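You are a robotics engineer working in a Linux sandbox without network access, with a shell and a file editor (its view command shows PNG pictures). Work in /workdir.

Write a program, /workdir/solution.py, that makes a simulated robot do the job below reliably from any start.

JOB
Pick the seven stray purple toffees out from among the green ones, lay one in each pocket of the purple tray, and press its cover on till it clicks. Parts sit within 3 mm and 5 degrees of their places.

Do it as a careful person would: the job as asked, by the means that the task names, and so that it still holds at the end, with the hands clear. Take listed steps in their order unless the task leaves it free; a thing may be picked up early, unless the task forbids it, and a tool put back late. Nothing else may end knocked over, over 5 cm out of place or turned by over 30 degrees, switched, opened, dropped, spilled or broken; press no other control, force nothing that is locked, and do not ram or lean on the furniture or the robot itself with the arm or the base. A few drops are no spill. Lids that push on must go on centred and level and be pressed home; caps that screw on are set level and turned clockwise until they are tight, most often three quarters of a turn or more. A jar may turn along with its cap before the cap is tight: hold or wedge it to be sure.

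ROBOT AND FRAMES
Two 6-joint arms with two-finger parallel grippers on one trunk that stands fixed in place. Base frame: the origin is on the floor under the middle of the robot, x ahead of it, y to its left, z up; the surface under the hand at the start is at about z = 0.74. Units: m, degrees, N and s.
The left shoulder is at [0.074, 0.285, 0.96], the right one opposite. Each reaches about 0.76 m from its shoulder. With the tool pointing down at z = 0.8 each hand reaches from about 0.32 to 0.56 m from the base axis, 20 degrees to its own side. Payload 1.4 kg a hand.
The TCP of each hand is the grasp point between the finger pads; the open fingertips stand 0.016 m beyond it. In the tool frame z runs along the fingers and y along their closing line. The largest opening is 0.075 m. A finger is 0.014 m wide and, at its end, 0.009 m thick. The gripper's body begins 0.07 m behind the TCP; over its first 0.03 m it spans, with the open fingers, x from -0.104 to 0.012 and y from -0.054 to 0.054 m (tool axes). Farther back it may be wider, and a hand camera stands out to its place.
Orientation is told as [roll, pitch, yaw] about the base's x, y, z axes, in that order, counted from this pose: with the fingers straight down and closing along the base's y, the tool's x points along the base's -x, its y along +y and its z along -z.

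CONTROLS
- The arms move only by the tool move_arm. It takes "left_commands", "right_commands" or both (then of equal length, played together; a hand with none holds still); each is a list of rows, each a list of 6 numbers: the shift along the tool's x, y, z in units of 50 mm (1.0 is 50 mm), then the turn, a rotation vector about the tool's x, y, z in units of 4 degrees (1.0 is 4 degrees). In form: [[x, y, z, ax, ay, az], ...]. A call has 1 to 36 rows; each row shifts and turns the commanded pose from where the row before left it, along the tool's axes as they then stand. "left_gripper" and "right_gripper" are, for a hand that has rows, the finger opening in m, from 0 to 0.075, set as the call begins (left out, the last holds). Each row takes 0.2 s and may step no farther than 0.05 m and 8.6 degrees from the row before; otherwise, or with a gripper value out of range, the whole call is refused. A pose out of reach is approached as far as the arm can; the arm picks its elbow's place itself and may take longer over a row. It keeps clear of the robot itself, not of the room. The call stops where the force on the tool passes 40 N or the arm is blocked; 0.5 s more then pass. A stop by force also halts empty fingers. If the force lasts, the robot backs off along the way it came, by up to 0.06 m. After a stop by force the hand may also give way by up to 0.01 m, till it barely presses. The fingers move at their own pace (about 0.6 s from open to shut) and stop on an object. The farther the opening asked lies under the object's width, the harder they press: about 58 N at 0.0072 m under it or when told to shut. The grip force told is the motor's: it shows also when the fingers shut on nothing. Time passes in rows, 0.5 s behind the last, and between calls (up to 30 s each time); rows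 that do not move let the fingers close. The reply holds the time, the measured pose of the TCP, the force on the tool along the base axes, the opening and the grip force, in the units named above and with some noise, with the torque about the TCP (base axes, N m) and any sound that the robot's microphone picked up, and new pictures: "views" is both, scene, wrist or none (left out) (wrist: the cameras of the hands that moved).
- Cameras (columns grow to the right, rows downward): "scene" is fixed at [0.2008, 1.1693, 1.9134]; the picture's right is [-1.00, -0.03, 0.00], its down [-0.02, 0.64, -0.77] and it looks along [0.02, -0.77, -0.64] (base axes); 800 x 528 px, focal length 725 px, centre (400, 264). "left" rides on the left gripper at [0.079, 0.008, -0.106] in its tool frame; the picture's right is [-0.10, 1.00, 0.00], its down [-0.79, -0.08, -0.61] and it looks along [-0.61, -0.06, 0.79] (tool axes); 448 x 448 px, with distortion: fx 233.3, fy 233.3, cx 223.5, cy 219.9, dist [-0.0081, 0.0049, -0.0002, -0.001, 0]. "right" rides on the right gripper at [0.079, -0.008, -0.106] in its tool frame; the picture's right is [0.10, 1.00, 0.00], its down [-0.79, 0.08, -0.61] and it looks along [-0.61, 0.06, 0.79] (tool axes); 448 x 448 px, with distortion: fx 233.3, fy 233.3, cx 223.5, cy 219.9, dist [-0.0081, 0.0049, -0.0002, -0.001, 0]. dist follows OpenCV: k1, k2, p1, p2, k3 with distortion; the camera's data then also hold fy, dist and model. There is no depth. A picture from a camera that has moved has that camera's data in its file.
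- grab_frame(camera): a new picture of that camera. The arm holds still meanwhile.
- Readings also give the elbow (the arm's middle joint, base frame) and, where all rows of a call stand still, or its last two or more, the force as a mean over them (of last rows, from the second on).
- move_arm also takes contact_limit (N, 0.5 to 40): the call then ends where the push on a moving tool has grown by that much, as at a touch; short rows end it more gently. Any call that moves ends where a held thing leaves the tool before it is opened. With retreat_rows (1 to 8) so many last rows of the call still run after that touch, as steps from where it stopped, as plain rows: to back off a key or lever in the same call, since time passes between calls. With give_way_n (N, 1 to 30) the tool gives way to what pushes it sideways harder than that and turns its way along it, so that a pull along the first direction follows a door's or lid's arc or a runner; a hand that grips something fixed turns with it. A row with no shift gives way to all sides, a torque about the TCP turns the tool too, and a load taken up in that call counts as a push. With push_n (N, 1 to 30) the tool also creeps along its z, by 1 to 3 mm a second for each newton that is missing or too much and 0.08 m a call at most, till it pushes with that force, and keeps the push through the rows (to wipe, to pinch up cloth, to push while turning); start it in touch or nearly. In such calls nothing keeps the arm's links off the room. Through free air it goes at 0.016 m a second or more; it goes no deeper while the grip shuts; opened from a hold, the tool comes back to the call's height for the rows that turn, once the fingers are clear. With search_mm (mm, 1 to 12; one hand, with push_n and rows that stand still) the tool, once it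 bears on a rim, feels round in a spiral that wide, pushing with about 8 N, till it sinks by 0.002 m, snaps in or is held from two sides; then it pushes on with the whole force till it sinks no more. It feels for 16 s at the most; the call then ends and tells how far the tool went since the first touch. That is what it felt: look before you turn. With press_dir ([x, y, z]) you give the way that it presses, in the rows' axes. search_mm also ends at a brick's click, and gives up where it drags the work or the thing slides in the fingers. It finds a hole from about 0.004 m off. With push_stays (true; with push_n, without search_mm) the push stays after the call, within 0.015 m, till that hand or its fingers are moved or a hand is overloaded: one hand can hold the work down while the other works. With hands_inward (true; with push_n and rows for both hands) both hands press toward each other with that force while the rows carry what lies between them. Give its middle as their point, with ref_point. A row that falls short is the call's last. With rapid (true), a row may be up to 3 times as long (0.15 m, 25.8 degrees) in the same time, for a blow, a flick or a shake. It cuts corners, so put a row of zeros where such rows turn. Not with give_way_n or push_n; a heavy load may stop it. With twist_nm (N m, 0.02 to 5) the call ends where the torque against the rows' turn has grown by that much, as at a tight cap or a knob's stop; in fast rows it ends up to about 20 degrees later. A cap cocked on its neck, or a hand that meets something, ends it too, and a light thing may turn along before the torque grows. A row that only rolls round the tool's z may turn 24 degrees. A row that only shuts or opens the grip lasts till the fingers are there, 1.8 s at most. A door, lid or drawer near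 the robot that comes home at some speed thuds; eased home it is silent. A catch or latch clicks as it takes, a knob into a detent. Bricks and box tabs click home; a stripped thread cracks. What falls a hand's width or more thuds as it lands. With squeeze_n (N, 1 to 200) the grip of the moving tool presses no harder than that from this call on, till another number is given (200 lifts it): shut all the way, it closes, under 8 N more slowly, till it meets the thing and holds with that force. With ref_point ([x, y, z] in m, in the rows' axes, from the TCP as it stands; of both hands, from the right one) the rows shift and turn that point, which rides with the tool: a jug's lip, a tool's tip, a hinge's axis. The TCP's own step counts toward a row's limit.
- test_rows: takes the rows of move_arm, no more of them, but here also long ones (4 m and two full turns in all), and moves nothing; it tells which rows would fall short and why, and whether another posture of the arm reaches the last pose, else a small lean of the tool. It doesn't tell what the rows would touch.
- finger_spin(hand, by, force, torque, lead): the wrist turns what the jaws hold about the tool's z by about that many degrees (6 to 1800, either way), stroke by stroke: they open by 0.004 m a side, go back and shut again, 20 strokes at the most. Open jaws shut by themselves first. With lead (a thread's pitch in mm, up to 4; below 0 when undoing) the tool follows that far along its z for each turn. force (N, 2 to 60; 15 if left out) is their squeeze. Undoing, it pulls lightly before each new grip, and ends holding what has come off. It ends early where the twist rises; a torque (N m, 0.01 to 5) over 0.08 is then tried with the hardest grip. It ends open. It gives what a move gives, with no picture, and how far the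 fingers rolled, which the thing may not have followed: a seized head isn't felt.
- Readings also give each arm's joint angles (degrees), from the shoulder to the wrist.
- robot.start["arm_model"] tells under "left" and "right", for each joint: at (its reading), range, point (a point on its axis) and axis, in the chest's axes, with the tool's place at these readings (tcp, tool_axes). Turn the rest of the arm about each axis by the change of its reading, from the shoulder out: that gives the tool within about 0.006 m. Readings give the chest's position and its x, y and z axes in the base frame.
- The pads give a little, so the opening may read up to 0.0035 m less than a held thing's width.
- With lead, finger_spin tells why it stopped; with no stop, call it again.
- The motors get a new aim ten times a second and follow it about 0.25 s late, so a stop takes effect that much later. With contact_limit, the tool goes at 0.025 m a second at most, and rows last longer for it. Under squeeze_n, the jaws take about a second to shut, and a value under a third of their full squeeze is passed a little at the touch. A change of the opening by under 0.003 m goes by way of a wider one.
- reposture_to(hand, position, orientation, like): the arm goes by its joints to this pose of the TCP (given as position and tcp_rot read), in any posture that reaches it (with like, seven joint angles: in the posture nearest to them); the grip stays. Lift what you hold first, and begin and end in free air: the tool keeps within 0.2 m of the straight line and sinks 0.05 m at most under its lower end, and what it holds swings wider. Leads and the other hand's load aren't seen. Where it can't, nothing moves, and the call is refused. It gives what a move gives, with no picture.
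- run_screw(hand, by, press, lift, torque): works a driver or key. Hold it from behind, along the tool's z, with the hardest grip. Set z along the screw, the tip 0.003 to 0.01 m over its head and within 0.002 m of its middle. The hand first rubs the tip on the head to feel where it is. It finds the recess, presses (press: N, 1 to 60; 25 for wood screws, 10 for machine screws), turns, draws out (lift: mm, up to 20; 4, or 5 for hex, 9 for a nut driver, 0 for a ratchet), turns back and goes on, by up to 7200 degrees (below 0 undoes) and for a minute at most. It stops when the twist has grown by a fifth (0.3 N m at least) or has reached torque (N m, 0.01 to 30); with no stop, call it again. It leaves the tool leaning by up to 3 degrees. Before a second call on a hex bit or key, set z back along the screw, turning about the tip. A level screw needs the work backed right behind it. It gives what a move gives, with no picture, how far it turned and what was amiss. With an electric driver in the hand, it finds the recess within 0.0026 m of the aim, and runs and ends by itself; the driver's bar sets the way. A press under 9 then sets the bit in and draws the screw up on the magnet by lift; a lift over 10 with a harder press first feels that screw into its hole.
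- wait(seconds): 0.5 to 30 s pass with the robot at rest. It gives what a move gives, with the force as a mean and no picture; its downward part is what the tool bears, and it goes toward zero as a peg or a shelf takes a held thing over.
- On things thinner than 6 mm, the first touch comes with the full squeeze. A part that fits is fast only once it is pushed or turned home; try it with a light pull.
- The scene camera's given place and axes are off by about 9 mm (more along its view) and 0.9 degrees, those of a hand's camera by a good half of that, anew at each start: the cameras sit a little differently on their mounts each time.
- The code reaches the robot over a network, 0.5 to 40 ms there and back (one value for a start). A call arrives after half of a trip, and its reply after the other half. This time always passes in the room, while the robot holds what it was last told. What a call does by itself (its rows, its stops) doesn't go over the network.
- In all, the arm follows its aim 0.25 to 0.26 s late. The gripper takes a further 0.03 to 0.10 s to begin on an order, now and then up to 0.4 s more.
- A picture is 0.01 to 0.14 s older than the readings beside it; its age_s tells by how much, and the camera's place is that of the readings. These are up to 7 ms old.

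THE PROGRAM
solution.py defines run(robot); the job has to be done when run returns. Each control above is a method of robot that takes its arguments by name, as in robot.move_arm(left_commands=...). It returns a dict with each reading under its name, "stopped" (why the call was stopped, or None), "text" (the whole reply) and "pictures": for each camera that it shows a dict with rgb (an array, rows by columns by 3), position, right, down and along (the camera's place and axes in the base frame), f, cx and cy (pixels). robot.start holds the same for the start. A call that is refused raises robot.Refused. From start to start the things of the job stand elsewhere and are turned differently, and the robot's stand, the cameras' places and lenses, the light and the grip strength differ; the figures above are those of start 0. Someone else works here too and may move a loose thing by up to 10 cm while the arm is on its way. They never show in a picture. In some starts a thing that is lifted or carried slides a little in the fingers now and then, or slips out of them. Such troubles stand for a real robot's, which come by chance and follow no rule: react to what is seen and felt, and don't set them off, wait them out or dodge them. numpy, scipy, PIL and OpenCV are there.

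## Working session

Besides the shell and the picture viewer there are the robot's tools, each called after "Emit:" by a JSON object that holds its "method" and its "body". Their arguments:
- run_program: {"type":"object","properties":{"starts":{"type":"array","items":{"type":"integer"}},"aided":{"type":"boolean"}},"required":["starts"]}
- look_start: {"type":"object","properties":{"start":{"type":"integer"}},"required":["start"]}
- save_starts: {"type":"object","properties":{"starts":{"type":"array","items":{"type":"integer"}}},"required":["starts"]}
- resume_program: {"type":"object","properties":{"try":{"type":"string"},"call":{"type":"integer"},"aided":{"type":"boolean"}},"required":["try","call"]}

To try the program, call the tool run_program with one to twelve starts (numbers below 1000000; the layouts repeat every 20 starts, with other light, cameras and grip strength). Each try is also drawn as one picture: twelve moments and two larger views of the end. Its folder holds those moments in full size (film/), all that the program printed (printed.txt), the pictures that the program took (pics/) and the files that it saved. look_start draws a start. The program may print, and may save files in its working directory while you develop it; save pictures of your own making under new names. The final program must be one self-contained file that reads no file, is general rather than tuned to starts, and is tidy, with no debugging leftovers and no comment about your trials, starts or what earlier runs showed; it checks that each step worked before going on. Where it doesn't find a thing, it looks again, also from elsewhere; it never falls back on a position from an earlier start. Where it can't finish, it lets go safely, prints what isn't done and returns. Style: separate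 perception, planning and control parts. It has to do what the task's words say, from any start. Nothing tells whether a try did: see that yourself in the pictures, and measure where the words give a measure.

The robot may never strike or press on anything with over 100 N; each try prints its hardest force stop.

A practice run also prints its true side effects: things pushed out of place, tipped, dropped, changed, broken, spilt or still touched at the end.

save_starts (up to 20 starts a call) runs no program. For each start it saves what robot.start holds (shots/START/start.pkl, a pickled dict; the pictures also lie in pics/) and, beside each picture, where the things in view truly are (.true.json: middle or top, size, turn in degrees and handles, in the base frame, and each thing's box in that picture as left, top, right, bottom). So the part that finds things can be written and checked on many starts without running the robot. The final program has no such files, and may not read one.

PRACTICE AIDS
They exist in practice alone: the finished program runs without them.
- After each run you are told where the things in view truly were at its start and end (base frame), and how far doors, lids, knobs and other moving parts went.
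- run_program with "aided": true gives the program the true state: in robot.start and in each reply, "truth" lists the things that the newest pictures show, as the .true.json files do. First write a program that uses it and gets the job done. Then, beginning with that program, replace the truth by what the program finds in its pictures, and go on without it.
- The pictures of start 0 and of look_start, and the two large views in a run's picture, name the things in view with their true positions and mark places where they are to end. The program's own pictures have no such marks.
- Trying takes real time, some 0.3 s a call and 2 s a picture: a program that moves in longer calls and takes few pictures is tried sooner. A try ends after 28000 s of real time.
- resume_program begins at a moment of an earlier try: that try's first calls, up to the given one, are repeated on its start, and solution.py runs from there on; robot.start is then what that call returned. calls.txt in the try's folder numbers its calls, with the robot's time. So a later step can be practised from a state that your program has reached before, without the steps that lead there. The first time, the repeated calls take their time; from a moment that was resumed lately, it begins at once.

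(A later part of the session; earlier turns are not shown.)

```bash
cd /workdir && cat dev/mk.sh && wc -l dev/*.py && cat dev/p1.py
```

```text
#!/bin/bash
cd /workdir; cat dev/p1.py dev/p2.py ${1:-dev/p3.py} dev/harness.py > solution.py; cp solution.py dev/sol.py; python3 -m py_compile solution.py
    16 dev/an10.py
    18 dev/an11.py
    33 dev/an12.py
    38 dev/an3.py
    47 dev/an6.py
    36 dev/an9.py
    32 dev/base.py
   128 dev/core.py
    19 dev/e1.py
   410 dev/e10.py
    23 dev/e2.py
    17 dev/e3.py
    34 dev/e4.py
    55 dev/e5.py
    26 dev/e6.py
    22 dev/e7.py
    46 dev/e8.py
    28 dev/e9.py
    93 dev/fit0.py
    27 dev/harness.py
    44 dev/kin.py
    10 dev/mont.py
    10 dev/off.py
   589 dev/p1.py
   422 dev/p1_old.py
   299 dev/p2.py
   142 dev/p2_old.py
   404 dev/p3.py
    20 dev/plan20.py
    18 dev/reach.py
    22 dev/rect.py
    10 dev/show.py
  1325 dev/sol.py
    30 dev/tips.py
  4493 total
"""Sort the purple toffees into the tasting tray and press its cover on.

The joint readings are degrees off and the hand cameras sit loosely, so every
fine step is steered by pictures: outlines of the parts are fitted to the hand
camera's image, and the camera is tied to the tool by finding the fingertips.
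The right hand fills and closes the tray; the left hand brings within its reach
the toffees that lie too far away.

Lengths are in metres and angles in radians. Poses are 4 x 4 matrices.
"""
from collections import namedtuple
from itertools import product

import cv2
import numpy as np
from scipy.ndimage import map_coordinates
from scipy.spatial.transform import Rotation

MM = 1e-3
DEG = np.pi / 180

# The parts. A toffee's frame is at its middle, the tray's and the cover's under theirs.
TABLE_Z = 0.74
TOFFEE_HALF = np.array([15.5, 30, 8]) * MM
LYING_Z = TABLE_Z + 4 * MM + TOFFEE_HALF[2]
TRAY_HALF = np.array([101, 85]) * MM
DECK_HALF = np.array([94.2, 78.3]) * MM
FLANGE_H, POCKET_FLOOR_H, DECK_H = 4.7 * MM, 6.2 * MM, 14 * MM
POCKET_HALF = np.array([17.7, 32.3]) * MM
LINER_INSET = 1.15 * MM
POCKETS = np.array([(44.2 * (i - 1.5), -36.1) for i in range(4)]
                   + [(44.2 * (i - 1), 36.1) for i in range(3)]) * MM
COVER_HALF = np.array([98, 82, 14.4]) * MM
HANDLE_HALF = np.array([7.6, 24.3, 10.7]) * MM
HANDLE_H = 2 * COVER_HALF[2] + HANDLE_HALF[2]
COVER_HOME_H = 6 * MM

# The robot. The plate that carries the arms overhangs the table's near edge.
FINGERS_DOWN = np.diag([-1.0, 1.0, -1.0])
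FULL_OPENING = 75 * MM
FINGER_REACH, FINGER_HALF_WIDTH, FINGER_THICKNESS = 16 * MM, 7 * MM, 9 * MM
SEEN_TIP = np.array([7.5, 1.7, 12.7]) * MM
BODY_END = np.array([-104, 0, -70]) * MM
PLATE_X, PLATE_Z = 0.165, 0.865


# ------------------------------------------------------------------ geometry

def rotation(vector):
    return Rotation.from_rotvec(vector).as_matrix()


def rotvec(matrix):
    return Rotation.from_matrix(matrix).as_rotvec()


def pose(rot=np.eye(3), pos=(0, 0, 0)):
    frame = np.eye(4)
    frame[:3, :3], frame[:3, 3] = rot, pos
    return frame


def flat_pose(x, y, z, yaw):
    return pose(rotation([0, 0, yaw]), (x, y, z))


def inverse(frame):
    return pose(frame[:3, :3].T, -frame[:3, :3].T @ frame[:3, 3])


def transform(frame, points):
    return np.asarray(points) @ frame[:3, :3].T + frame[:3, 3]


def small_move(six):
    return pose(rotation(six[3:]), six[:3])


def shifted(frame, x=0.0, y=0.0, z=0.0):
    return pose(frame[:3, :3], frame[:3, 3] + (x, y, z))


def gap(frame, goal):
    """Shift and turn, along the base axes, that take frame to goal."""
    return np.r_[goal[:3, 3] - frame[:3, 3], rotvec(goal[:3, :3] @ frame[:3, :3].T)]


def moved(frame, six):
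    return pose(rotation(six[3:]) @ frame[:3, :3], frame[:3, 3] + six[:3])


def apart(frame, other):
    """The level distance between two poses."""
    return np.linalg.norm(frame[:2, 3] - other[:2, 3])


def yaw_of(frame):
    return np.arctan2(frame[1, 0], frame[0, 0])


def flattened(frame):
    return flat_pose(*frame[:3, 3], np.arctan2(-frame[0, 1], frame[1, 1]))


def both_ways(frame):
    """A symmetric part's pose and the same turned by half a turn."""
    return [frame, frame @ flat_pose(0, 0, 0, np.pi)]


def wrap(angle, period=2 * np.pi):
    return (angle + period / 2) % period - period / 2


def orthonormal(matrix):
    u, _, vt = np.linalg.svd(matrix)
    return u @ vt


def tool_pose(pos, yaw, lean=0.0):
    """Fingers down; a positive lean points them away from the hand's camera."""
    return pose(rotation([0, 0, yaw]) @ rotation([0, -lean, 0]) @ FINGERS_DOWN, pos)


def with_z(points, z=0.0):
    return np.concatenate([points, np.broadcast_to(z, points.shape[:-1])[..., None]], axis=-1)


def underside(half):
    """The lower corners of a box."""
    return np.array(list(product((-1, 1), (-1, 1), (-1,)))) * half


def rectangle_points(half, step, inset):
    """Points along the sides of a rectangle, with their outward normals."""
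    points, normals = [], []
    for normal in np.array([(1.0, 0), (-1, 0), (0, 1), (0, -1)]):
        along = np.array([-normal[1], normal[0]])
        reach = np.abs(along) @ half - inset
        spots = np.linspace(-reach, reach, int(2 * reach / step) + 1)[:, None]
        points.append(normal * half + spots * along)
        normals.append(normal + 0 * spots)
    return np.vstack(points), np.vstack(normals)


def box_silhouette(half, height, eye, step):
    """Points on the edges that bound a box as seen from eye, with their normals and directions."""
    centre = np.array([0, 0, height])
    points, normals, directions = [], [], []
    for axis, along in enumerate(np.eye(3)):
        spots = np.arange(step / 2 - half[axis], half[axis] - step / 4, step)[:, None]
        for one, other in product((-1, 1), repeat=2):
            faces = np.array([one * np.roll(along, 1), other * np.roll(along, 2)])
            if np.ptp(np.sign(faces @ (eye - centre) - np.abs(faces) @ half)) > 0:
                points.append(centre + faces.sum(0) * half + spots * along)
                normals.append(faces.sum(0) + 0 * spots)
                directions.append(along + 0 * spots)
    return np.vstack(points), np.vstack(normals), np.vstack(directions)


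def pocket_poses(tray):
    """The poses of toffees that sit in the pockets."""
    return [tray @ flat_pose(x, y, POCKET_FLOOR_H + TOFFEE_HALF[2], 0) for x, y in POCKETS]


def robust_fit(residuals, spreads, scale, start=None, rounds=3):
    """Gauss-Newton with a Cauchy loss and a zero-mean prior of the given spreads."""
    information = np.diag(np.asarray(spreads) ** -2.0)
    x = np.zeros(len(spreads)) if start is None else start
    for _ in range(rounds):
        r = residuals(x)
        jac = np.array([residuals(x + step) - r for step in 1e-6 * np.eye(len(x))]).T / 1e-6
        weight = 1 / (1 + (r / scale) ** 2) / max(scale, 0.6) ** 2
        hessian = jac.T @ (jac * weight[:, None]) + information
        x = x - np.linalg.solve(hessian, jac.T @ (weight * r) + information @ x)
    return x


# ---------------------------------------------------------------- perception

WIDE, NARROW = (9, 6, 4, 2.5), (4, 3, 2.5)    # search radii for edges, in pixels

Fit = namedtuple("Fit", "pose hits")


def sample(image, pixels):
    return map_coordinates(image, [pixels[..., 1], pixels[..., 0]], order=1, cval=np.nan)


class View:
    """A white-balanced picture, scaled so that the table has a brightness of about 1."""

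    def __init__(self, picture):
        self.focal = np.array([picture["f"], picture.get("fy", picture["f"])])
        self.centre = np.array([picture["cx"], picture["cy"]])
        self.dist = np.array(picture.get("dist", np.zeros(5)), float)
        axes = np.array([picture["right"], picture["down"], picture["along"]]).T
        self.pose = pose(orthonormal(axes), picture["position"])
        rgb = np.asarray(picture["rgb"], np.float32)
        pixels = rgb[::3, ::3].reshape(-1, 3)
        grey = pixels[np.ptp(pixels, axis=1) <= max(0.25, np.percentile(
            np.ptp(pixels, axis=1) / (pixels.mean(1) + 1), 20)) * (pixels.mean(1) + 1)]
        light = grey[grey.mean(1) >= 0.6 * np.percentile(grey.mean(1), 90)]
        self.rgb = rgb / np.maximum(np.median(light, axis=0), 1)
        self.red, self.green, self.blue = self.rgb.transpose(2, 0, 1)
        self.soft = cv2.GaussianBlur(self.rgb, (0, 0), 0.8)
        self.purple = (self.soft[..., 2] - self.soft[..., 1]) / (self.soft.mean(2) + 0.1)

    def project(self, points):
        depth = np.maximum(points[..., 2], 1e-3)
        x, y = points[..., 0] / depth, points[..., 1] / depth
        k1, k2, p1, p2, k3 = self.dist
        r2 = np.minimum(x * x + y * y, 4)
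        gain = 1 + r2 * (k1 + r2 * (k2 + r2 * k3))
        bent = np.stack([x * gain + 2 * p1 * x * y + p2 * (r2 + 2 * x * x),
                         y * gain + p1 * (r2 + 2 * y * y) + 2 * p2 * x * y], -1)
        return bent * self.focal + self.centre

    def edges(self, image, frame, points, normals, radius, along=None):
        """The strongest rise in brightness near each model point, along its normal."""
        along = np.cross([0, 0, 1.0], normals) if along is None else along
        at = self.project(transform(frame, points))
        tangent = self.project(transform(frame, points + MM * along)) - at
        tangent /= np.linalg.norm(tangent, axis=1)[:, None] + 1e-9
        normal = np.c_[-tangent[:, 1], tangent[:, 0]]
        outward = self.project(transform(frame, points + MM * normals)) - at
        normal *= np.sign((normal * outward).sum(1))[:, None]
        steps = np.arange(-radius - 1, radius + 1.01, 0.25)
        line = at[:, None] + steps[None, :, None] * normal[:, None]
        profile = sum(sample(image, line + k * tangent[:, None]) for k in (-0.7, 0, 0.7)) / 3
        rise, steps = np.nan_to_num(profile[:, 8:] - profile[:, :-8]), steps[4:-4]
        peak = rise.max(1)
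        near_peak = np.abs(steps - steps[rise.argmax(1)][:, None]) < 2
        weight = np.clip(rise - peak[:, None] / 2, 0, None) * near_peak
        offset = (weight * steps).sum(1) / (weight.sum(1) + 1e-9)
        peak = peak * np.isfinite(profile).all(1) * (np.abs(offset) < radius - 0.5)
        return at + offset[:, None] * normal, normal, peak


class Matches:
    """Model points paired with the picture's edges."""

    def __init__(self, *parts):
        points, pixels, normals, self.good = map(np.concatenate, zip(*parts))
        self.points, self.pixels, self.normals = points[self.good], pixels[self.good], normals[self.good]

    def errors(self, view, frame):
        return ((view.project(transform(frame, self.points)) - self.pixels) * self.normals).sum(1)

    def hits(self, view, frame, within=1.2):
        """For every model point, whether an edge was found right at it."""
        hit = self.good.copy()
        hit[self.good] = np.abs(self.errors(view, frame)) < within
        return hit


TRAY_BORDER, TRAY_BORDER_OUT = rectangle_points(TRAY_HALF, 5 * MM, 12 * MM)


def match_tray(view, frame, radius):
    """The tray's border, then its pockets; which edge shows depends on where the camera is."""
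    eye = inverse(frame)[:3, 3]
    away = TRAY_BORDER_OUT
    flange, deck, eye_at = np.abs(away) @ TRAY_HALF, np.abs(away) @ DECK_HALF, away @ eye[:2]
    side_shows = eye_at > flange
    deck_hides = ~side_shows & ((deck - eye_at) / (eye[2] - DECK_H) > (flange - eye_at) / (eye[2] - FLANGE_H))
    border = with_z(TRAY_BORDER + away * np.where(deck_hides, deck - flange, 0)[:, None],
                    np.where(side_shows, 0, np.where(deck_hides, DECK_H, FLANGE_H)))
< truncated lines 327-347 >
...ach tooth, and along the crimps' sides."""
    ends = [(x, s * 28.25, 0, 0, s, 0) for s in (-1, 1) for x in np.arange(-13.95, 14, 3.1)]
    sides = [(s * 15.4, e * y, 0, s, 0, 0) for e in (-1, 1) for s in (-1, 1) for y in (21, 23, 25, 27)]
    table = np.array(ends + sides, float)
    return table[:, :3] * MM, table[:, 3:]


TOFFEE_EDGE, TOFFEE_EDGE_OUT = toffee_outline()


def match_toffee(view, frame, radius):
    pixels, normals, rise = view.edges(view.blue, frame, TOFFEE_EDGE, TOFFEE_EDGE_OUT, radius)
    inside, outside = pixels - 2.5 * normals, pixels + 2.5 * normals
    dark, light = sample(view.soft[..., 2], inside), sample(view.soft[..., 2], outside)
    good = (rise > 0.07) & (dark < 0.5) & (light > 1.4 * dark) & (sample(view.purple, inside) > 0.1)
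    return Matches((TOFFEE_EDGE, pixels, normals, good))


def handle_edges(view, frame, radius):
    points, out, along = box_silhouette(HANDLE_HALF, HANDLE_H, inverse(frame)[:3, 3], 2 * MM)
    pixels, normals, rise = view.edges(view.green, frame, points, out, radius, along)
    inside, outside = sample(view.purple, pixels - 2.5 * normals), sample(view.purple, pixels + 2.5 * normals)
    return points, pixels, normals, (rise > 0.06) & (inside > 0.25) & (outside < 0.7 * inside)


def shell_edges(view, frame, radius):
    points, out, along = box_silhouette(COVER_HALF, COVER_HALF[2], inverse(frame)[:3, 3], 5 * MM)
    pixels, normals, rise = view.edges(view.red, frame, points, out, radius, along)
    inside = pixels - 2.5 * normals
    return points, pixels, normals, (rise > 0.03) & (sample(view.green, inside) > 0.45) & (sample(view.purple, inside) < 0.15)


def match_handle(view, frame, radius):
    return Matches(handle_edges(view, frame, radius))


def match_cover(view, frame, radius):
    return Matches(handle_edges(view, frame, radius), shell_edges(view, frame, radius))


def find_fingertips(view, mount, opening):
    """The camera's pose on the tool from where the fingertips show, or None if they are unclear."""
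    tips = np.array([SEEN_TIP * (1, side, 1) + (0, side * opening / 2, 0) for side in (-1, 1)])
    zoom, found = 8, []
    for column, row in view.project(transform(inverse(mount), tips)).astype(int):
        patch = cv2.resize(view.green[row - 35:row + 55, column - 35:column + 35], None,
                           fx=zoom, fy=zoom, interpolation=cv2.INTER_CUBIC)
        dark, light = np.percentile(patch, 6), np.median(patch[:20 * zoom])
        count, labels = cv2.connectedComponents((patch < (dark + light) / 2).astype(np.uint8))
        rows, columns = np.nonzero(labels == np.bincount(labels[-1], minlength=count + 1)[1:].argmax() + 1)
        if light < 1.8 * dark or len(rows) == 0 or rows.min() == 0:
            return None
        point = columns[rows < rows.min() + 1.5 * zoom]
        if np.ptp(point) > 9 * zoom:
            return None
        found.append((column - 35.5 + (point.mean() + 0.5) / zoom, row - 35.5 + rows.min() / zoom))

    def errors(x):
        return (view.project(transform(inverse(moved(mount, x)), tips)) - found).ravel() * 4

    x = robust_fit(errors, [30 * MM] * 3 + [1.5 * DEG] * 3, 2.0, rounds=25)
    plausible = np.abs(x[:3]).max() < 16 * MM and np.abs(x[3:]).max() < 2 * DEG
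    return moved(mount, x) if plausible else None


class Eye:
    """A hand's camera, and what it tells about the hand's true tilt and height.

    The reading's error is kept as two tilts, in and across the arm's own vertical
    plane, and a height. It is learnt from things that are known to lie flat.
    """

    def __init__(self):
        self.mount = None
        self.error = np.zeros(3)
        self.levelled = False
        self.view = self.reading = self.bearing = None

    def take(self, picture, reading, bearing):
        self.view, self.reading, self.bearing = View(picture), reading, bearing

    def offset(self, bearing, change=0.0):
        tilt_out, tilt_round, height = self.error + change
        return np.r_[0, 0, height, rotation([0, 0, bearing]) @ (tilt_out, tilt_round, 0)]

    def camera(self, change=0.0):
        return moved(self.reading, self.offset(self.bearing, change)) @ self.mount

    def look_up(self, image, points):
        return sample(image, self.view.project(transform(inverse(self.camera()), points)))

    def from_above(self, image, centre, reach, z, cell):
        """A square map of the image laid on the plane at height z, with each cell's place."""
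        span = np.arange(-round(reach / cell), round(reach / cell) + 1) * cell
        places = np.dstack(np.meshgrid(centre[0] + span, centre[1] + span))
        return self.look_up(image, with_z(places, z)).astype(np.float32), places

    def level(self, match, frames, radii, believable):
        """Fit things that lie flat, and with them the hand's error; None if the fit isn't believable."""
        slack = 10 * MM if radii == WIDE else 2 * MM
        tilt = 3 * DEG if not self.levelled else 1 * DEG if radii == WIDE else 0.15 * DEG
        spreads = np.r_[tilt, tilt, slack / 2, np.tile([slack, slack, slack / 0.15], len(frames))]

        def placed(x):
            return [moved(frame, np.r_[dx, dy, 0, 0, 0, turn])
                    for frame, (dx, dy, turn) in zip(frames, x[3:].reshape(-1, 3))]

        def seen(x):
            to_camera = inverse(self.camera(x[:3]))
            return [to_camera @ frame for frame in placed(x)]

        def errors(x):
            return np.concatenate([m.errors(self.view, frame) for m, frame in zip(matches, seen(x))])

        x = np.zeros(len(spreads))
        for radius in radii:
            matches = [match(self.view, frame, radius) for frame in seen(x)]
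            x = robust_fit(errors, spreads, radius / 5, x)
        hits = np.concatenate([m.hits(self.view, frame) for m, frame in zip(matches, seen(x))])
        dbg('level', match.__name__, placed(x)[0][:3, 3] / MM, yaw_of(placed(x)[0]) / DEG, hits.sum(), len(hits), (self.error + x[:3]) / [DEG, DEG, MM], believable(hits))
        if not believable(hits):
            return None
        self.error, self.levelled = self.error + x[:3], True
        return placed(x)

    def fit(self, match, frame, spreads, radii):
        """Fit one thing in all six ways; spreads are along and about its own axes."""
        start = inverse(self.camera()) @ frame
        x = np.zeros(6)
        for radius in radii:
            matches = match(self.view, start @ small_move(x), radius)
            x = robust_fit(lambda x: matches.errors(self.view, start @ small_move(x)), spreads, radius / 5, x)
        return Fit(frame @ small_move(x), matches.hits(self.view, start @ small_move(x)))

    def hits(self, match, frame, within):
        seen = inverse(self.camera()) @ frame
        return match(self.view, seen, within + 2).hits(self.view, seen, within)


def template_search(top, places, template, reach, yaws):
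    """Best score and yaw at every cell for a template given as a function of its own x and y."""
    cell = places[0, 1, 0] - places[0, 0, 0]
    span = np.arange(-round(reach / cell), round(reach / cell) + 1) * cell
    x, y = np.meshgrid(span, span)
    scores = []
    for yaw in yaws:
        kernel = template(x * np.cos(yaw) + y * np.sin(yaw), y * np.cos(yaw) - x * np.sin(yaw))
        kernel = (kernel / kernel[kernel > 0].sum()).astype(np.float32)
        scores.append(cv2.filter2D(np.nan_to_num(top), -1, kernel, borderType=cv2.BORDER_CONSTANT))
    return np.max(scores, axis=0), np.asarray(yaws)[np.argmax(scores, axis=0)]


def peaks(score, yaw, places, z, least, room):
    """Poses at the best scores, no two within room (half sizes) of each other."""
    found = []
    while score.max() > least and len(found) < 12:
        best = np.unravel_index(score.argmax(), score.shape)
        found.append(flat_pose(*places[best], z, yaw[best]))
        local = transform(inverse(found[-1]), with_z(places, z))
        score = np.where((np.abs(local[..., :2]) < room).all(2), 0, score)
    return found


def tray_template(x, y):
    plastic = (np.abs(x) < TRAY_HALF[0]) & (np.abs(y) < TRAY_HALF[1])
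    weight = np.where(plastic, 1.0, -1.0 * ((np.abs(x) < TRAY_HALF[0] + 0.02) & (np.abs(y) < TRAY_HALF[1] + 0.02)))
    for px, py in POCKETS:
        weight[(np.abs(x - px) < POCKET_HALF[0]) & (np.abs(y - py) < POCKET_HALF[1])] = -0.7
    return weight


def toffee_template(x, y):
    x, y = np.abs(x) / MM, np.abs(y) / MM
    return np.select([(x < 15) & (y < 18), (x < 15) & (y < 29), (x < 21) & (y < 35)], [0.15, 1.0, -0.6], 0.0)


def handle_template(x, y):
    x, y = np.abs(x) / MM, np.abs(y) / MM
    return np.select([(x < 8) & (y < 25), (x < 18) & (y < 40), (x < 30) & (y < 52)], [1.0, 0.0, -0.3], 0.0)


def plastic_colour(view):
    return np.clip(view.purple / 0.3, 0, 1) * np.clip((view.soft[..., 2] - 0.35) / 0.25, 0, 1)


def crimp_colour(view):
    return np.clip((view.purple - 0.08) / 0.17, 0, 1) * np.clip((0.6 - view.soft[..., 2]) / 0.25, 0, 1)


def find_tray(eye, centre, reach):
    top, places = eye.from_above(plastic_colour(eye.view), centre, reach + 0.14, TABLE_Z + 0.012, 3 * MM)
    score, yaw = template_search(top, places, tray_template, 0.16, np.arange(0, 360, 4) * DEG)
    for guess in peaks(score, yaw, places, TABLE_Z, 0.25, TRAY_HALF)[:1]:
        return follow_tray(eye, guess)
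    return None


def follow_tray(eye, tray, close=False):
    """The tray's pose near where it was, or None. Close up, only a part of it has to show."""
    radii, believable = (NARROW, lambda hits: hits.sum() >= 30) if close else (WIDE, border_found)
    fitted = eye.level(match_tray, [tray], radii, believable)
    return fitted[0] if fitted else None


def fit_toffee(eye, guess):
    return eye.fit(match_toffee, flattened(guess), np.array([10 * MM, 10 * MM, 6 * MM, 0.7 * DEG, 0.7 * DEG, 8 * DEG]), WIDE)


def find_toffees(eye, centre, reach, z=LYING_Z):
    """The purple toffees that show clearly within reach of centre."""
    top, places = eye.from_above(crimp_colour(eye.view), centre, reach + 0.04, z, 2 * MM)
    score, yaw = template_search(top, places, toffee_template, 0.042, np.arange(0, 180, 6) * DEG)
    score[np.linalg.norm(places - centre[:2], axis=2) > reach] = 0
    guesses = peaks(score, yaw, places, z, 0.45, (0.027, 0.05))
    if len(guesses) > 1 and not eye.levelled:
        guesses = eye.level(match_toffee, guesses, WIDE, lambda hits: hits.mean() > 0.6) or guesses
    fits = [fit_toffee(eye, guess) for guess in guesses]
    dbg('toffees', [((f.pose[:3, 3] / MM).round().astype(int).tolist(), round(float(f.hits.mean()), 2)) for f in fits])
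    return [fit.pose for fit in fits if fit.hits.mean() > 0.55]


def follow_toffee(eye, toffee):
    """The toffee's pose near where it was, or None."""
    fit = fit_toffee(eye, toffee)
    dbg('toffee', fit.pose[:3, 3] / MM, yaw_of(fit.pose) / DEG, fit.hits.mean())
    if fit.hits.mean() > 0.6:
        return fit.pose
    for found in find_toffees(eye, toffee[:3, 3], 15 * MM, toffee[2, 3]):
        return max(both_ways(found), key=lambda way: way[:3, 0] @ toffee[:3, 0])
    return None


def follow_held_toffee(eye, toffee):
    """The pose of a toffee in the fingers, which may have slid or swivelled in them; None if unclear."""
    ends = TOFFEE_EDGE_OUT[:, 1]
    hits = eye.hits(match_toffee, toffee, 1.8)
    dbg('held', hits[ends < 0].mean(), hits[ends > 0].mean(), hits.mean())
    if min(hits[ends < 0].mean(), hits[ends > 0].mean()) >= 0.5:
        return toffee
    spreads = np.array([0.5 * MM, 6 * MM, 3 * MM, 8 * DEG, 0.7 * DEG, 1 * DEG])
    starts = [toffee @ small_move(np.array([0, slide * MM, 0, turn * DEG, 0, 0]))
              for slide, turn in product((0, -8, 8), (0, -18, 18))]
    best = max((eye.fit(match_toffee, start, spreads, WIDE) for start in starts), key=lambda fit: fit.hits.sum())
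    dbg('slipped', gap(np.eye(4), inverse(toffee) @ best.pose) / ([MM] * 3 + [DEG] * 3), best.hits.mean())
    return best.pose if best.hits.mean() > max(0.55, hits.mean()) else None


def pocket_state(eye, pocket):
    """'empty', 'filled' (a toffee sits in it as it should) or 'unclear'."""
    floor = transform(pocket, np.array(list(product((-9, 0, 9), range(-22, 23, 4), (-8,)))) * MM)
    bare = (eye.look_up(eye.view.green, floor) > 0.45) & (eye.look_up(eye.view.purple, floor) < 0.1)
    if bare.mean() > 0.95:
        return "empty"
    fit = eye.fit(match_toffee, pocket, np.array([3 * MM, 3 * MM, 0.3 * MM, 0.3 * DEG, 0.3 * DEG, 3 * DEG]), (5, 4, 3))
    corners = transform(inverse(pocket) @ fit.pose, underside(TOFFEE_HALF))
    dbg('pocket', bare.mean(), gap(np.eye(4), inverse(pocket) @ fit.pose) / ([MM] * 3 + [DEG] * 3), fit.hits.mean())
    inside = (np.abs(corners[:, :2]) < POCKET_HALF + 1.5 * MM).all()
    return "filled" if inside and fit.hits.mean() > 0.4 else "unclear"


def fit_cover(eye, guess, radii=WIDE):
    return eye.fit(match_cover, guess, np.array([8 * MM, 8 * MM, 5 * MM, 2 * DEG, 2 * DEG, 5 * DEG]), radii)


def follow_cover(eye, cover):
    """The cover's pose near where it was, or None."""
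    cover = eye.fit(match_handle, cover, np.array([10 * MM, 10 * MM, 2 * MM, 0.3 * DEG, 0.3 * DEG, 6 * DEG]), WIDE).pose
    fit = fit_cover(eye, cover)
    dbg('cover', fit.pose[:3, 3] / MM, rotvec(fit.pose[:3, :3] @ flattened(fit.pose)[:3, :3].T)[:2] / DEG, yaw_of(fit.pose) / DEG, fit.hits.mean())
    return fit.pose if fit.hits.mean() > 0.45 else None


def find_cover(eye, centre, reach):
    top, places = eye.from_above(plastic_colour(eye.view), centre, reach + 0.06, TABLE_Z + HANDLE_H, 2 * MM)
    score, yaw = template_search(top, places, handle_template, 0.06, np.arange(0, 180, 6) * DEG)
    for guess in peaks(score, yaw, places, TABLE_Z, 0.5, (0.03, 0.04))[:4]:
        cover = follow_cover(eye, guess)
        if cover is not None:
            return cover
    return None


class Surroundings:
    """How far each place round a toffee is from its neighbours, and from what can't be seen."""

    CELL, REACH = 1 * MM, 0.1

    def __init__(self, eye, toffee):
        blue, places = eye.from_above(eye.view.soft[..., 2], toffee[:3, 3], self.REACH, toffee[2, 3], self.CELL)
        local = transform(inverse(toffee), with_z(places, toffee[2, 3]))
        own = (np.abs(local[..., :2]) < TOFFEE_HALF[:2] + 2.5 * MM).all(2)
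        taken = ~(blue > 0.6 * np.nanpercentile(blue, 70)) & ~own
        taken = cv2.morphologyEx(taken.astype(np.uint8), cv2.MORPH_OPEN, np.ones((3, 3), np.uint8))
        taken = cv2.morphologyEx(taken, cv2.MORPH_CLOSE, np.ones((5, 5), np.uint8))
        self.distance = self.CELL * (cv2.distanceTransform(1 - taken, cv2.DIST_L2, 3)
                                     - cv2.distanceTransform(taken, cv2.DIST_L2, 3))
        self.corner = places[0, 0]
        dbg_map(self, blue, taken)

    def room(self, points):
        """The least distance from the points to a neighbour; negative inside one."""
        return np.nan_to_num(sample(self.distance, (points[..., :2] - self.corner) / self.CELL), nan=-0.02).min()
```

```bash
cd /workdir && sed -n 215,255p dev/p1.py; cat dev/p2.py
```

```text
                         y * gain + p1 * (r2 + 2 * y * y) + 2 * p2 * x * y], -1)
        return bent * self.focal + self.centre

    def edges(self, image, frame, points, normals, radius, along=None):
        """The strongest rise in brightness near each model point, along its normal."""
        along = np.cross([0, 0, 1.0], normals) if along is None else along
        at = self.project(transform(frame, points))
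        tangent = self.project(transform(frame, points + MM * along)) - at
        tangent /= np.linalg.norm(tangent, axis=1)[:, None] + 1e-9
        normal = np.c_[-tangent[:, 1], tangent[:, 0]]
        outward = self.project(transform(frame, points + MM * normals)) - at
        normal *= np.sign((normal * outward).sum(1))[:, None]
        steps = np.arange(-radius - 1, radius + 1.01, 0.25)
        line = at[:, None] + steps[None, :, None] * normal[:, None]
        profile = sum(sample(image, line + k * tangent[:, None]) for k in (-0.7, 0, 0.7)) / 3
        rise, steps = np.nan_to_num(profile[:, 8:] - profile[:, :-8]), steps[4:-4]
        peak = rise.max(1)
        near_peak = np.abs(steps - steps[rise.argmax(1)][:, None]) < 2
        weight = np.clip(rise - peak[:, None] / 2, 0, None) * near_peak
        offset = (weight * steps).sum(1) / (weight.sum(1) + 1e-9)
        peak = peak * np.isfinite(profile).all(1) * (np.abs(offset) < radius - 0.5)
        return at + offset[:, None] * normal, normal, peak


class Matches:
    """Model points paired with the picture's edges."""

    def __init__(self, *parts):
        points, pixels, normals, self.good = map(np.concatenate, zip(*parts))
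        self.points, self.pixels, self.normals = points[self.good], pixels[self.good], normals[self.good]

    def errors(self, view, frame):
        return ((view.project(transform(frame, self.points)) - self.pixels) * self.normals).sum(1)

    def hits(self, view, frame, within=1.2):
        """For every model point, whether an edge was found right at it."""
        hit = self.good.copy()
        hit[self.good] = np.abs(self.errors(view, frame)) < within
        return hit




# ------------------------------------------------------------------ planning

LIFT = 62 * MM              # takes a toffee from the bin's floor over its rim
TIP_ABOVE_BASE = 5.5 * MM   # how far the fingertips stay above a toffee's underside
SLIDING_OPENING = 12 * MM

Grip = namedtuple("Grip", "tool opening cost")    # tool: its pose in the gripped thing's frame


class Kinematics:
    """The arm's joints as the robot describes them."""

    def __init__(self, start, side):
        model = start["arm_model"][side]
        self.used = [i for i, axis in enumerate(model["axis"]) if np.any(axis)]
        chest = pose(np.array(start["chest axes"]).T, start["chest position"])
        self.at = np.array(model["at"])[self.used] * DEG
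        self.limits = np.array(model["range"])[self.used] * DEG + (3 * DEG, -3 * DEG)
        self.limits[2, 0] = max(self.limits[2, 0], 25 * DEG)
        self.points = transform(chest, np.array(model["point"])[self.used])
        axes = np.array(model["axis"])[self.used] @ chest[:3, :3].T
        self.axes = axes / np.linalg.norm(axes, axis=1)[:, None]
        self.tool = chest @ pose(orthonormal(np.array(model["tool_axes"]).T), model["tcp"])

    def bearing(self, pos):
        return np.arctan2(pos[1] - self.points[0, 1], pos[0] - self.points[0, 0])

    def distance(self, pos):
        return np.linalg.norm(pos[:2] - self.points[0, :2])

    def forward(self, joints):
        frame, points, axes = np.eye(4), [], []
        for turn, point, axis in zip(rotation(self.axes * (joints - self.at)[:, None]), self.points, self.axes):
            points.append(transform(frame, point))
            axes.append(frame[:3, :3] @ axis)
            frame = frame @ pose(turn, point - turn @ point)
        frame = frame @ self.tool
        return frame, np.vstack([np.cross(axes, frame[:3, 3] - points).T, np.transpose(axes)])

    def solve(self, goal):
        """Joint angles that reach the goal with some room to spare, or None."""
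        bearing = self.bearing(goal[:3, 3])
        roll = wrap(bearing - yaw_of(goal @ pose(FINGERS_DOWN)))
        if abs(roll) > np.abs(self.limits[5]).max() + 15 * DEG:
            return None
        joints = np.array([bearing * np.sign(self.axes[0, 2]), 0.6, 1.7, 0.9, np.pi / 2,
                           roll * np.sign(self.axes[5] @ self.tool[:3, 2])])
        weight = np.array([1, 1, 1, 0.2, 0.2, 0.2])
        for _ in range(14):
            joints = np.clip(joints, *self.limits.T)
            frame, jac = self.forward(joints)
            error, jac = weight * gap(frame, goal), jac * weight[:, None]
            if np.linalg.norm(error) < 2e-5:
                return joints
            step = np.linalg.solve(jac.T @ jac + 1e-5 * np.eye(6), jac.T @ error)
            joints = joints + step * min(1, 0.5 / np.abs(step).max())
        return None


def clears_plate(tool, opening):
    """Whether the gripper and its camera keep clear of the robot's own plate."""
    jaw = opening / 2 / MM
    corners = [(x, side * y, z) for side in (-1, 1) for x, y, z in (
        (7, jaw + 18, 0), (12, max(jaw + 26, 35), -70), (-60, max(jaw + 26, 45), -70), (29, 10, -90), (95, 15, -100))]
    at = transform(tool, np.array(corners) * MM)
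    return not np.any((at[:, 0] < PLATE_X + 2 * MM) & (at[:, 2] < PLATE_Z))


def grip_on(heading, lean, tip_height, along=0.0):
    """The tool's pose in a thing's frame, along being towards the side away from the camera.

    tip_height is how far the fingers' lowest corner stays above the thing's origin.
    """
    drop = FINGER_REACH * np.cos(lean) + FINGER_HALF_WIDTH * abs(np.sin(lean))
    offset = along - 10 * MM * np.sin(lean)
    return tool_pose((offset * np.cos(heading), offset * np.sin(heading), tip_height + drop), heading, lean)


TOFFEE_GRIPS = [Grip(grip_on(heading * DEG, lean * DEG, TIP_ABOVE_BASE - TOFFEE_HALF[2], along * MM), opening * MM,
                     0.2 * abs(lean + 8) + 0.15 * abs(along) + (42 - opening))
                for heading, lean, along, opening in product((90, -90), (-15, -10, -5, 0, 8), range(-15, 16, 5), (42, 37))]


def footprints(tool, opening):
    """Where the two open fingertips come down."""
    return transform(tool, [(x, side * (opening / 2 + y), FINGER_REACH - 3 * MM) for side in (-1, 1)
                            for x in np.linspace(-1, 1, 3) * FINGER_HALF_WIDTH for y in (0, FINGER_THICKNESS)])


def ranked_grips(toffee, surroundings, bin_middle):
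    """Grips whose fingers fit between the neighbours, best first; the hand should stay over the bin."""
    ranked = []
    for grip in TOFFEE_GRIPS:
        tool = toffee @ grip.tool
        room = surroundings.room(footprints(tool, grip.opening)) / MM if surroundings else np.inf
        overhang = np.linalg.norm(transform(tool, BODY_END)[:2] - bin_middle) / MM - 170
        if room > 1:
            ranked.append(grip._replace(cost=grip.cost + 4 * max(5 - room, 0) + 0.3 * max(overhang, 0)))
    return sorted(ranked, key=lambda grip: grip.cost)


def camera_x(hand, tool):
    return (tool @ hand.eye.mount)[0, 3]


def way_to_put(hand, place, tool, opening, least_camera_x=0.0):
    """The place, turned so that the hand can put its load there and see past the plate; or None."""
    for way in sorted(both_ways(place), key=lambda way: (way @ tool)[0, 0]):
        if camera_x(hand, way @ tool) >= least_camera_x and hand.can_work_at(way @ tool, opening):
            return way
    return None


def plan_move(hand, toffee, places, surroundings, bin_middle):
    """A grip on the toffee and the first of the places that it can be taken to with it; or None."""
    grips, feasible = ranked_grips(toffee, surroundings, bin_middle), {}
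    for place in places:
        least_camera_x = min(PLATE_X - 10 * MM, place[0, 3] - 0.125 + hand.eye.mount[0, 3])
        for index, grip in enumerate(grips):
            if index not in feasible:
                feasible[index] = hand.can_work_at(toffee @ grip.tool, grip.opening)
            if feasible[index] and way_to_put(hand, place, grip.tool, 38 * MM, least_camera_x) is not None:
                return grip, place
    return None


def plan_slide(hand, toffee, surroundings, bin_middle):
    """A pressing pose on a toffee that can't be gripped, and a shift to where it can; or None."""
    outline = transform(toffee, with_z(rectangle_points(TOFFEE_HALF[:2], 6 * MM, 1 * MM)[0]))
    shifts = []
    for shift in np.array(list(product(range(-40, 41, 5), repeat=2))) * MM:
        pushed = -min(surroundings.room(outline + np.r_[shift * share, 0]) for share in (0.33, 0.66, 1))
        if pushed < 8 * MM and np.linalg.norm(shift) >= 10 * MM:
            shifts.append((np.linalg.norm(shift) + 4 * max(pushed + 2 * MM, 0), *shift))
    presses = [toffee @ grip_on(heading * DEG, lean * DEG, TOFFEE_HALF[2])
               for lean, heading in product((-10, 0, 10), (0, 180, 90, -90))]
    presses = [press for press in presses if hand.can_work_at(press, SLIDING_OPENING)]
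    for _, x, y in sorted(shifts):
        there = shifted(toffee, x, y)
        grips = [grip for grip in ranked_grips(there, surroundings, bin_middle)
                 if clears_plate(hand.as_read(shifted(there @ grip.tool, x=-4 * MM)), grip.opening)]
        if any(hand.can_work_at(there @ grip.tool, grip.opening) for grip in grips[:30]):
            for press in presses:
                if hand.reaches(shifted(press, x, y), SLIDING_OPENING):
                    return press, (x, y)
    return None


def viewpoint(hand, target, distance, turns=(0, 25, 50, -25, 75, -50), leans=(0, 10, 20, 30), rise=0.4):
    """A pose that shows the target clear of the fingers and of the plate, or None.

    turns are from the arm's own direction, in degrees like the leans; rise is the
    tangent of the angle by which the target lies above the picture's middle.
    """
    ray = np.array([0, -rise, 1]) / np.hypot(rise, 1)
    seen_at = transform(hand.eye.mount, ray * distance)
    bearing = hand.arm.bearing(target)
    for turn, lean in product(turns, leans):
        tool = tool_pose((0, 0, 0), bearing + np.sign(bearing) * turn * DEG, lean * DEG)
        tool[:3, 3] = target - transform(tool, seen_at)
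        camera = (tool @ hand.eye.mount)[:3, 3]
        past_plate = camera[0] + (target[0] - 0.035 - camera[0]) * (camera[2] - PLATE_Z) / (camera[2] - target[2])
        if past_plate > PLATE_X and tool[2, 3] > 0.825 and hand.reaches(tool, 42 * MM):
            return tool
    return None


def plan_cover_grip(hand, cover, tray):
    """A grip on the handle, across it or else over its ends, and the cover's place to go with it."""
    home = shifted(tray, z=COVER_HOME_H)
    for headings, opening in (((90, -90), 34 * MM), ((0, 180), 66 * MM)):
        for lean, heading in product((-8, 0, 6, 12, 18, 24, 30), headings):
            tool = grip_on(heading * DEG, lean * DEG, 2 * COVER_HALF[2] + 4 * MM)
            if hand.can_work_at(cover @ tool, opening, 40 * MM) and way_to_put(hand, home, tool, opening) is not None:
                return Grip(tool, opening, 0)
    return None


# ------------------------------------------------------------------- control

class Setback(Exception):
    """A step didn't work; the job is taken up again from a new look."""


class Hand:
    """Moves one arm, in poses as its eye believes them to be."""

    def __init__(self, robot, side):
        self.robot, self.side = robot, side
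        self.arm = Kinematics(robot.start, side)
        self.eye = Eye()
        self.reply = robot.start
        self.command = self.reading()
        self.interrupted = False
        self.sounds = []

    def read(self, name):
        return self.reply[self.side + "_" + name]

    def reading(self):
        turn = Rotation.from_euler("xyz", self.read("tcp_rot"), degrees=True).as_matrix()
        return pose(turn @ FINGERS_DOWN, self.read("position"))

    def pose(self):
        reading = self.reading()
        return moved(reading, self.eye.offset(self.arm.bearing(reading[:3, 3])))

    def holds(self):
        return self.read("width") > 8 * MM and self.read("grasp_force") > 4

    def as_read(self, goal):
        return moved(goal, -self.eye.offset(self.arm.bearing(goal[:3, 3])))

    def reaches(self, goal, opening):
        command = self.as_read(goal)
        return clears_plate(command, opening) and self.arm.solve(command) is not None

    def can_work_at(self, goal, opening, lift=LIFT):
        return self.reaches(goal, opening) and self.reaches(shifted(goal, z=lift), opening)

    def play(self, path, opening=None, rest=0, look=True, **options):
        """Run through the commanded poses, then take a picture."""
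        rows = []
        for before, after in zip([self.command] + path, path):
            step = inverse(before) @ after
            rows.append(np.r_[step[:3, 3] / 0.05, rotvec(step[:3, :3]) / (4 * DEG)].tolist())
        options[self.side + "_commands"] = rows + [[0.0] * 6] * rest
        if opening is not None:
            options[self.side + "_gripper"] = float(np.clip(opening, 0, FULL_OPENING))
        self.reply = self.robot.move_arm(views="wrist" if look else "none", **options)
        self.sounds.append(str(self.reply.get("heard", "")))
        self.interrupted = bool(self.reply["stopped"]) or any("out of reach" in key for key in self.reply)
        if self.interrupted:
            self.command = self.reading()
        elif path:
            self.command = path[-1]
        if look:
            reading = self.reading()
            self.eye.take(self.reply["pictures"][self.side], reading, self.arm.bearing(reading[:3, 3]))

    def straight(self, command, step=0.035, **options):
        way = gap(self.command, command)
        count = int(max(np.linalg.norm(way[:3]) / step, np.linalg.norm(way[3:]) / (7 * DEG))) + 1
        path = [moved(self.command, way * (i + 1) / count) for i in range(count)]
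        self.follow(path, **options)

    def follow(self, path, **options):
        while len(path) > 30:
            self.play(path[:30], **dict(options, look=False))
            if self.interrupted:
                return self.play([], **dict(options, rest=1))
            path = path[30:]
        self.play(path, **options)

    def go(self, goal, **options):
        self.straight(self.as_read(goal), **options)

    def nudge(self, six, **options):
        """Move the command by so much, which also works off the joints' friction."""
        self.straight(moved(self.command, np.asarray(six, float)), **options)

    def rise(self, height, **options):
        self.straight(pose(self.command[:3, :3], self.command[:3, 3] * (1, 1, 0)
                           + (0, 0, self.reading()[2, 3] + height)), step=0.02, **options)

    def grip(self, opening, rest=3, **options):
        self.play([], opening=opening, rest=rest, **options)

    def swing(self, goal, **options):
        """Go by the joints, which keeps clear of their limits, and never dip below the ends."""
        command = self.as_read(goal)
        first = np.array(self.read("joint angles"))[self.arm.used] * DEG
        last = self.arm.solve(command)
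        if last is None:
            return self.straight(command, **options)
        lowest = min(self.command[2, 3], command[2, 3])
        fine = [self.arm.forward(first + (last - first) * share)[0] for share in np.linspace(0, 1, 21)]
        ways = np.array([gap(a, b) for a, b in zip(fine, fine[1:])])
        count = int(20 * max(np.linalg.norm(ways[:, :3], axis=1).max() / 0.033,
                             np.linalg.norm(ways[:, 3:], axis=1).max() / (7 * DEG))) + 1
        path = [self.arm.forward(first + (last - first) * i / count)[0] for i in range(count)]
        path = [shifted(frame, z=max(lowest - frame[2, 3], 0)) for frame in path] + [command]
        start = gap(self.command, path[1])
        near = np.linalg.norm(start[:3]) < 0.048 and np.linalg.norm(start[3:]) < 8.3 * DEG
        self.follow(path[1:] if near else [moved(self.command, start / 2)] + path[1:], **options)

    def steer(self, aim, good_enough, tries=7):
        """Nudge towards the pose that aim() reads from the newest picture; True once it is there."""
        for attempt in range(tries + 1):
            goal = aim()
            error = gap(self.pose(), goal)
            dbg('steer', error / ([MM] * 3 + [DEG] * 3))
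            if good_enough(inverse(goal) @ self.pose()):
                return True
            if attempt == tries or np.linalg.norm(gap(self.reading(), self.command)[:3]) > 12 * MM:
                return False
            self.nudge(error * (1 if np.linalg.norm(error[:3]) > 4 * MM else 0.8), step=0.015)
```

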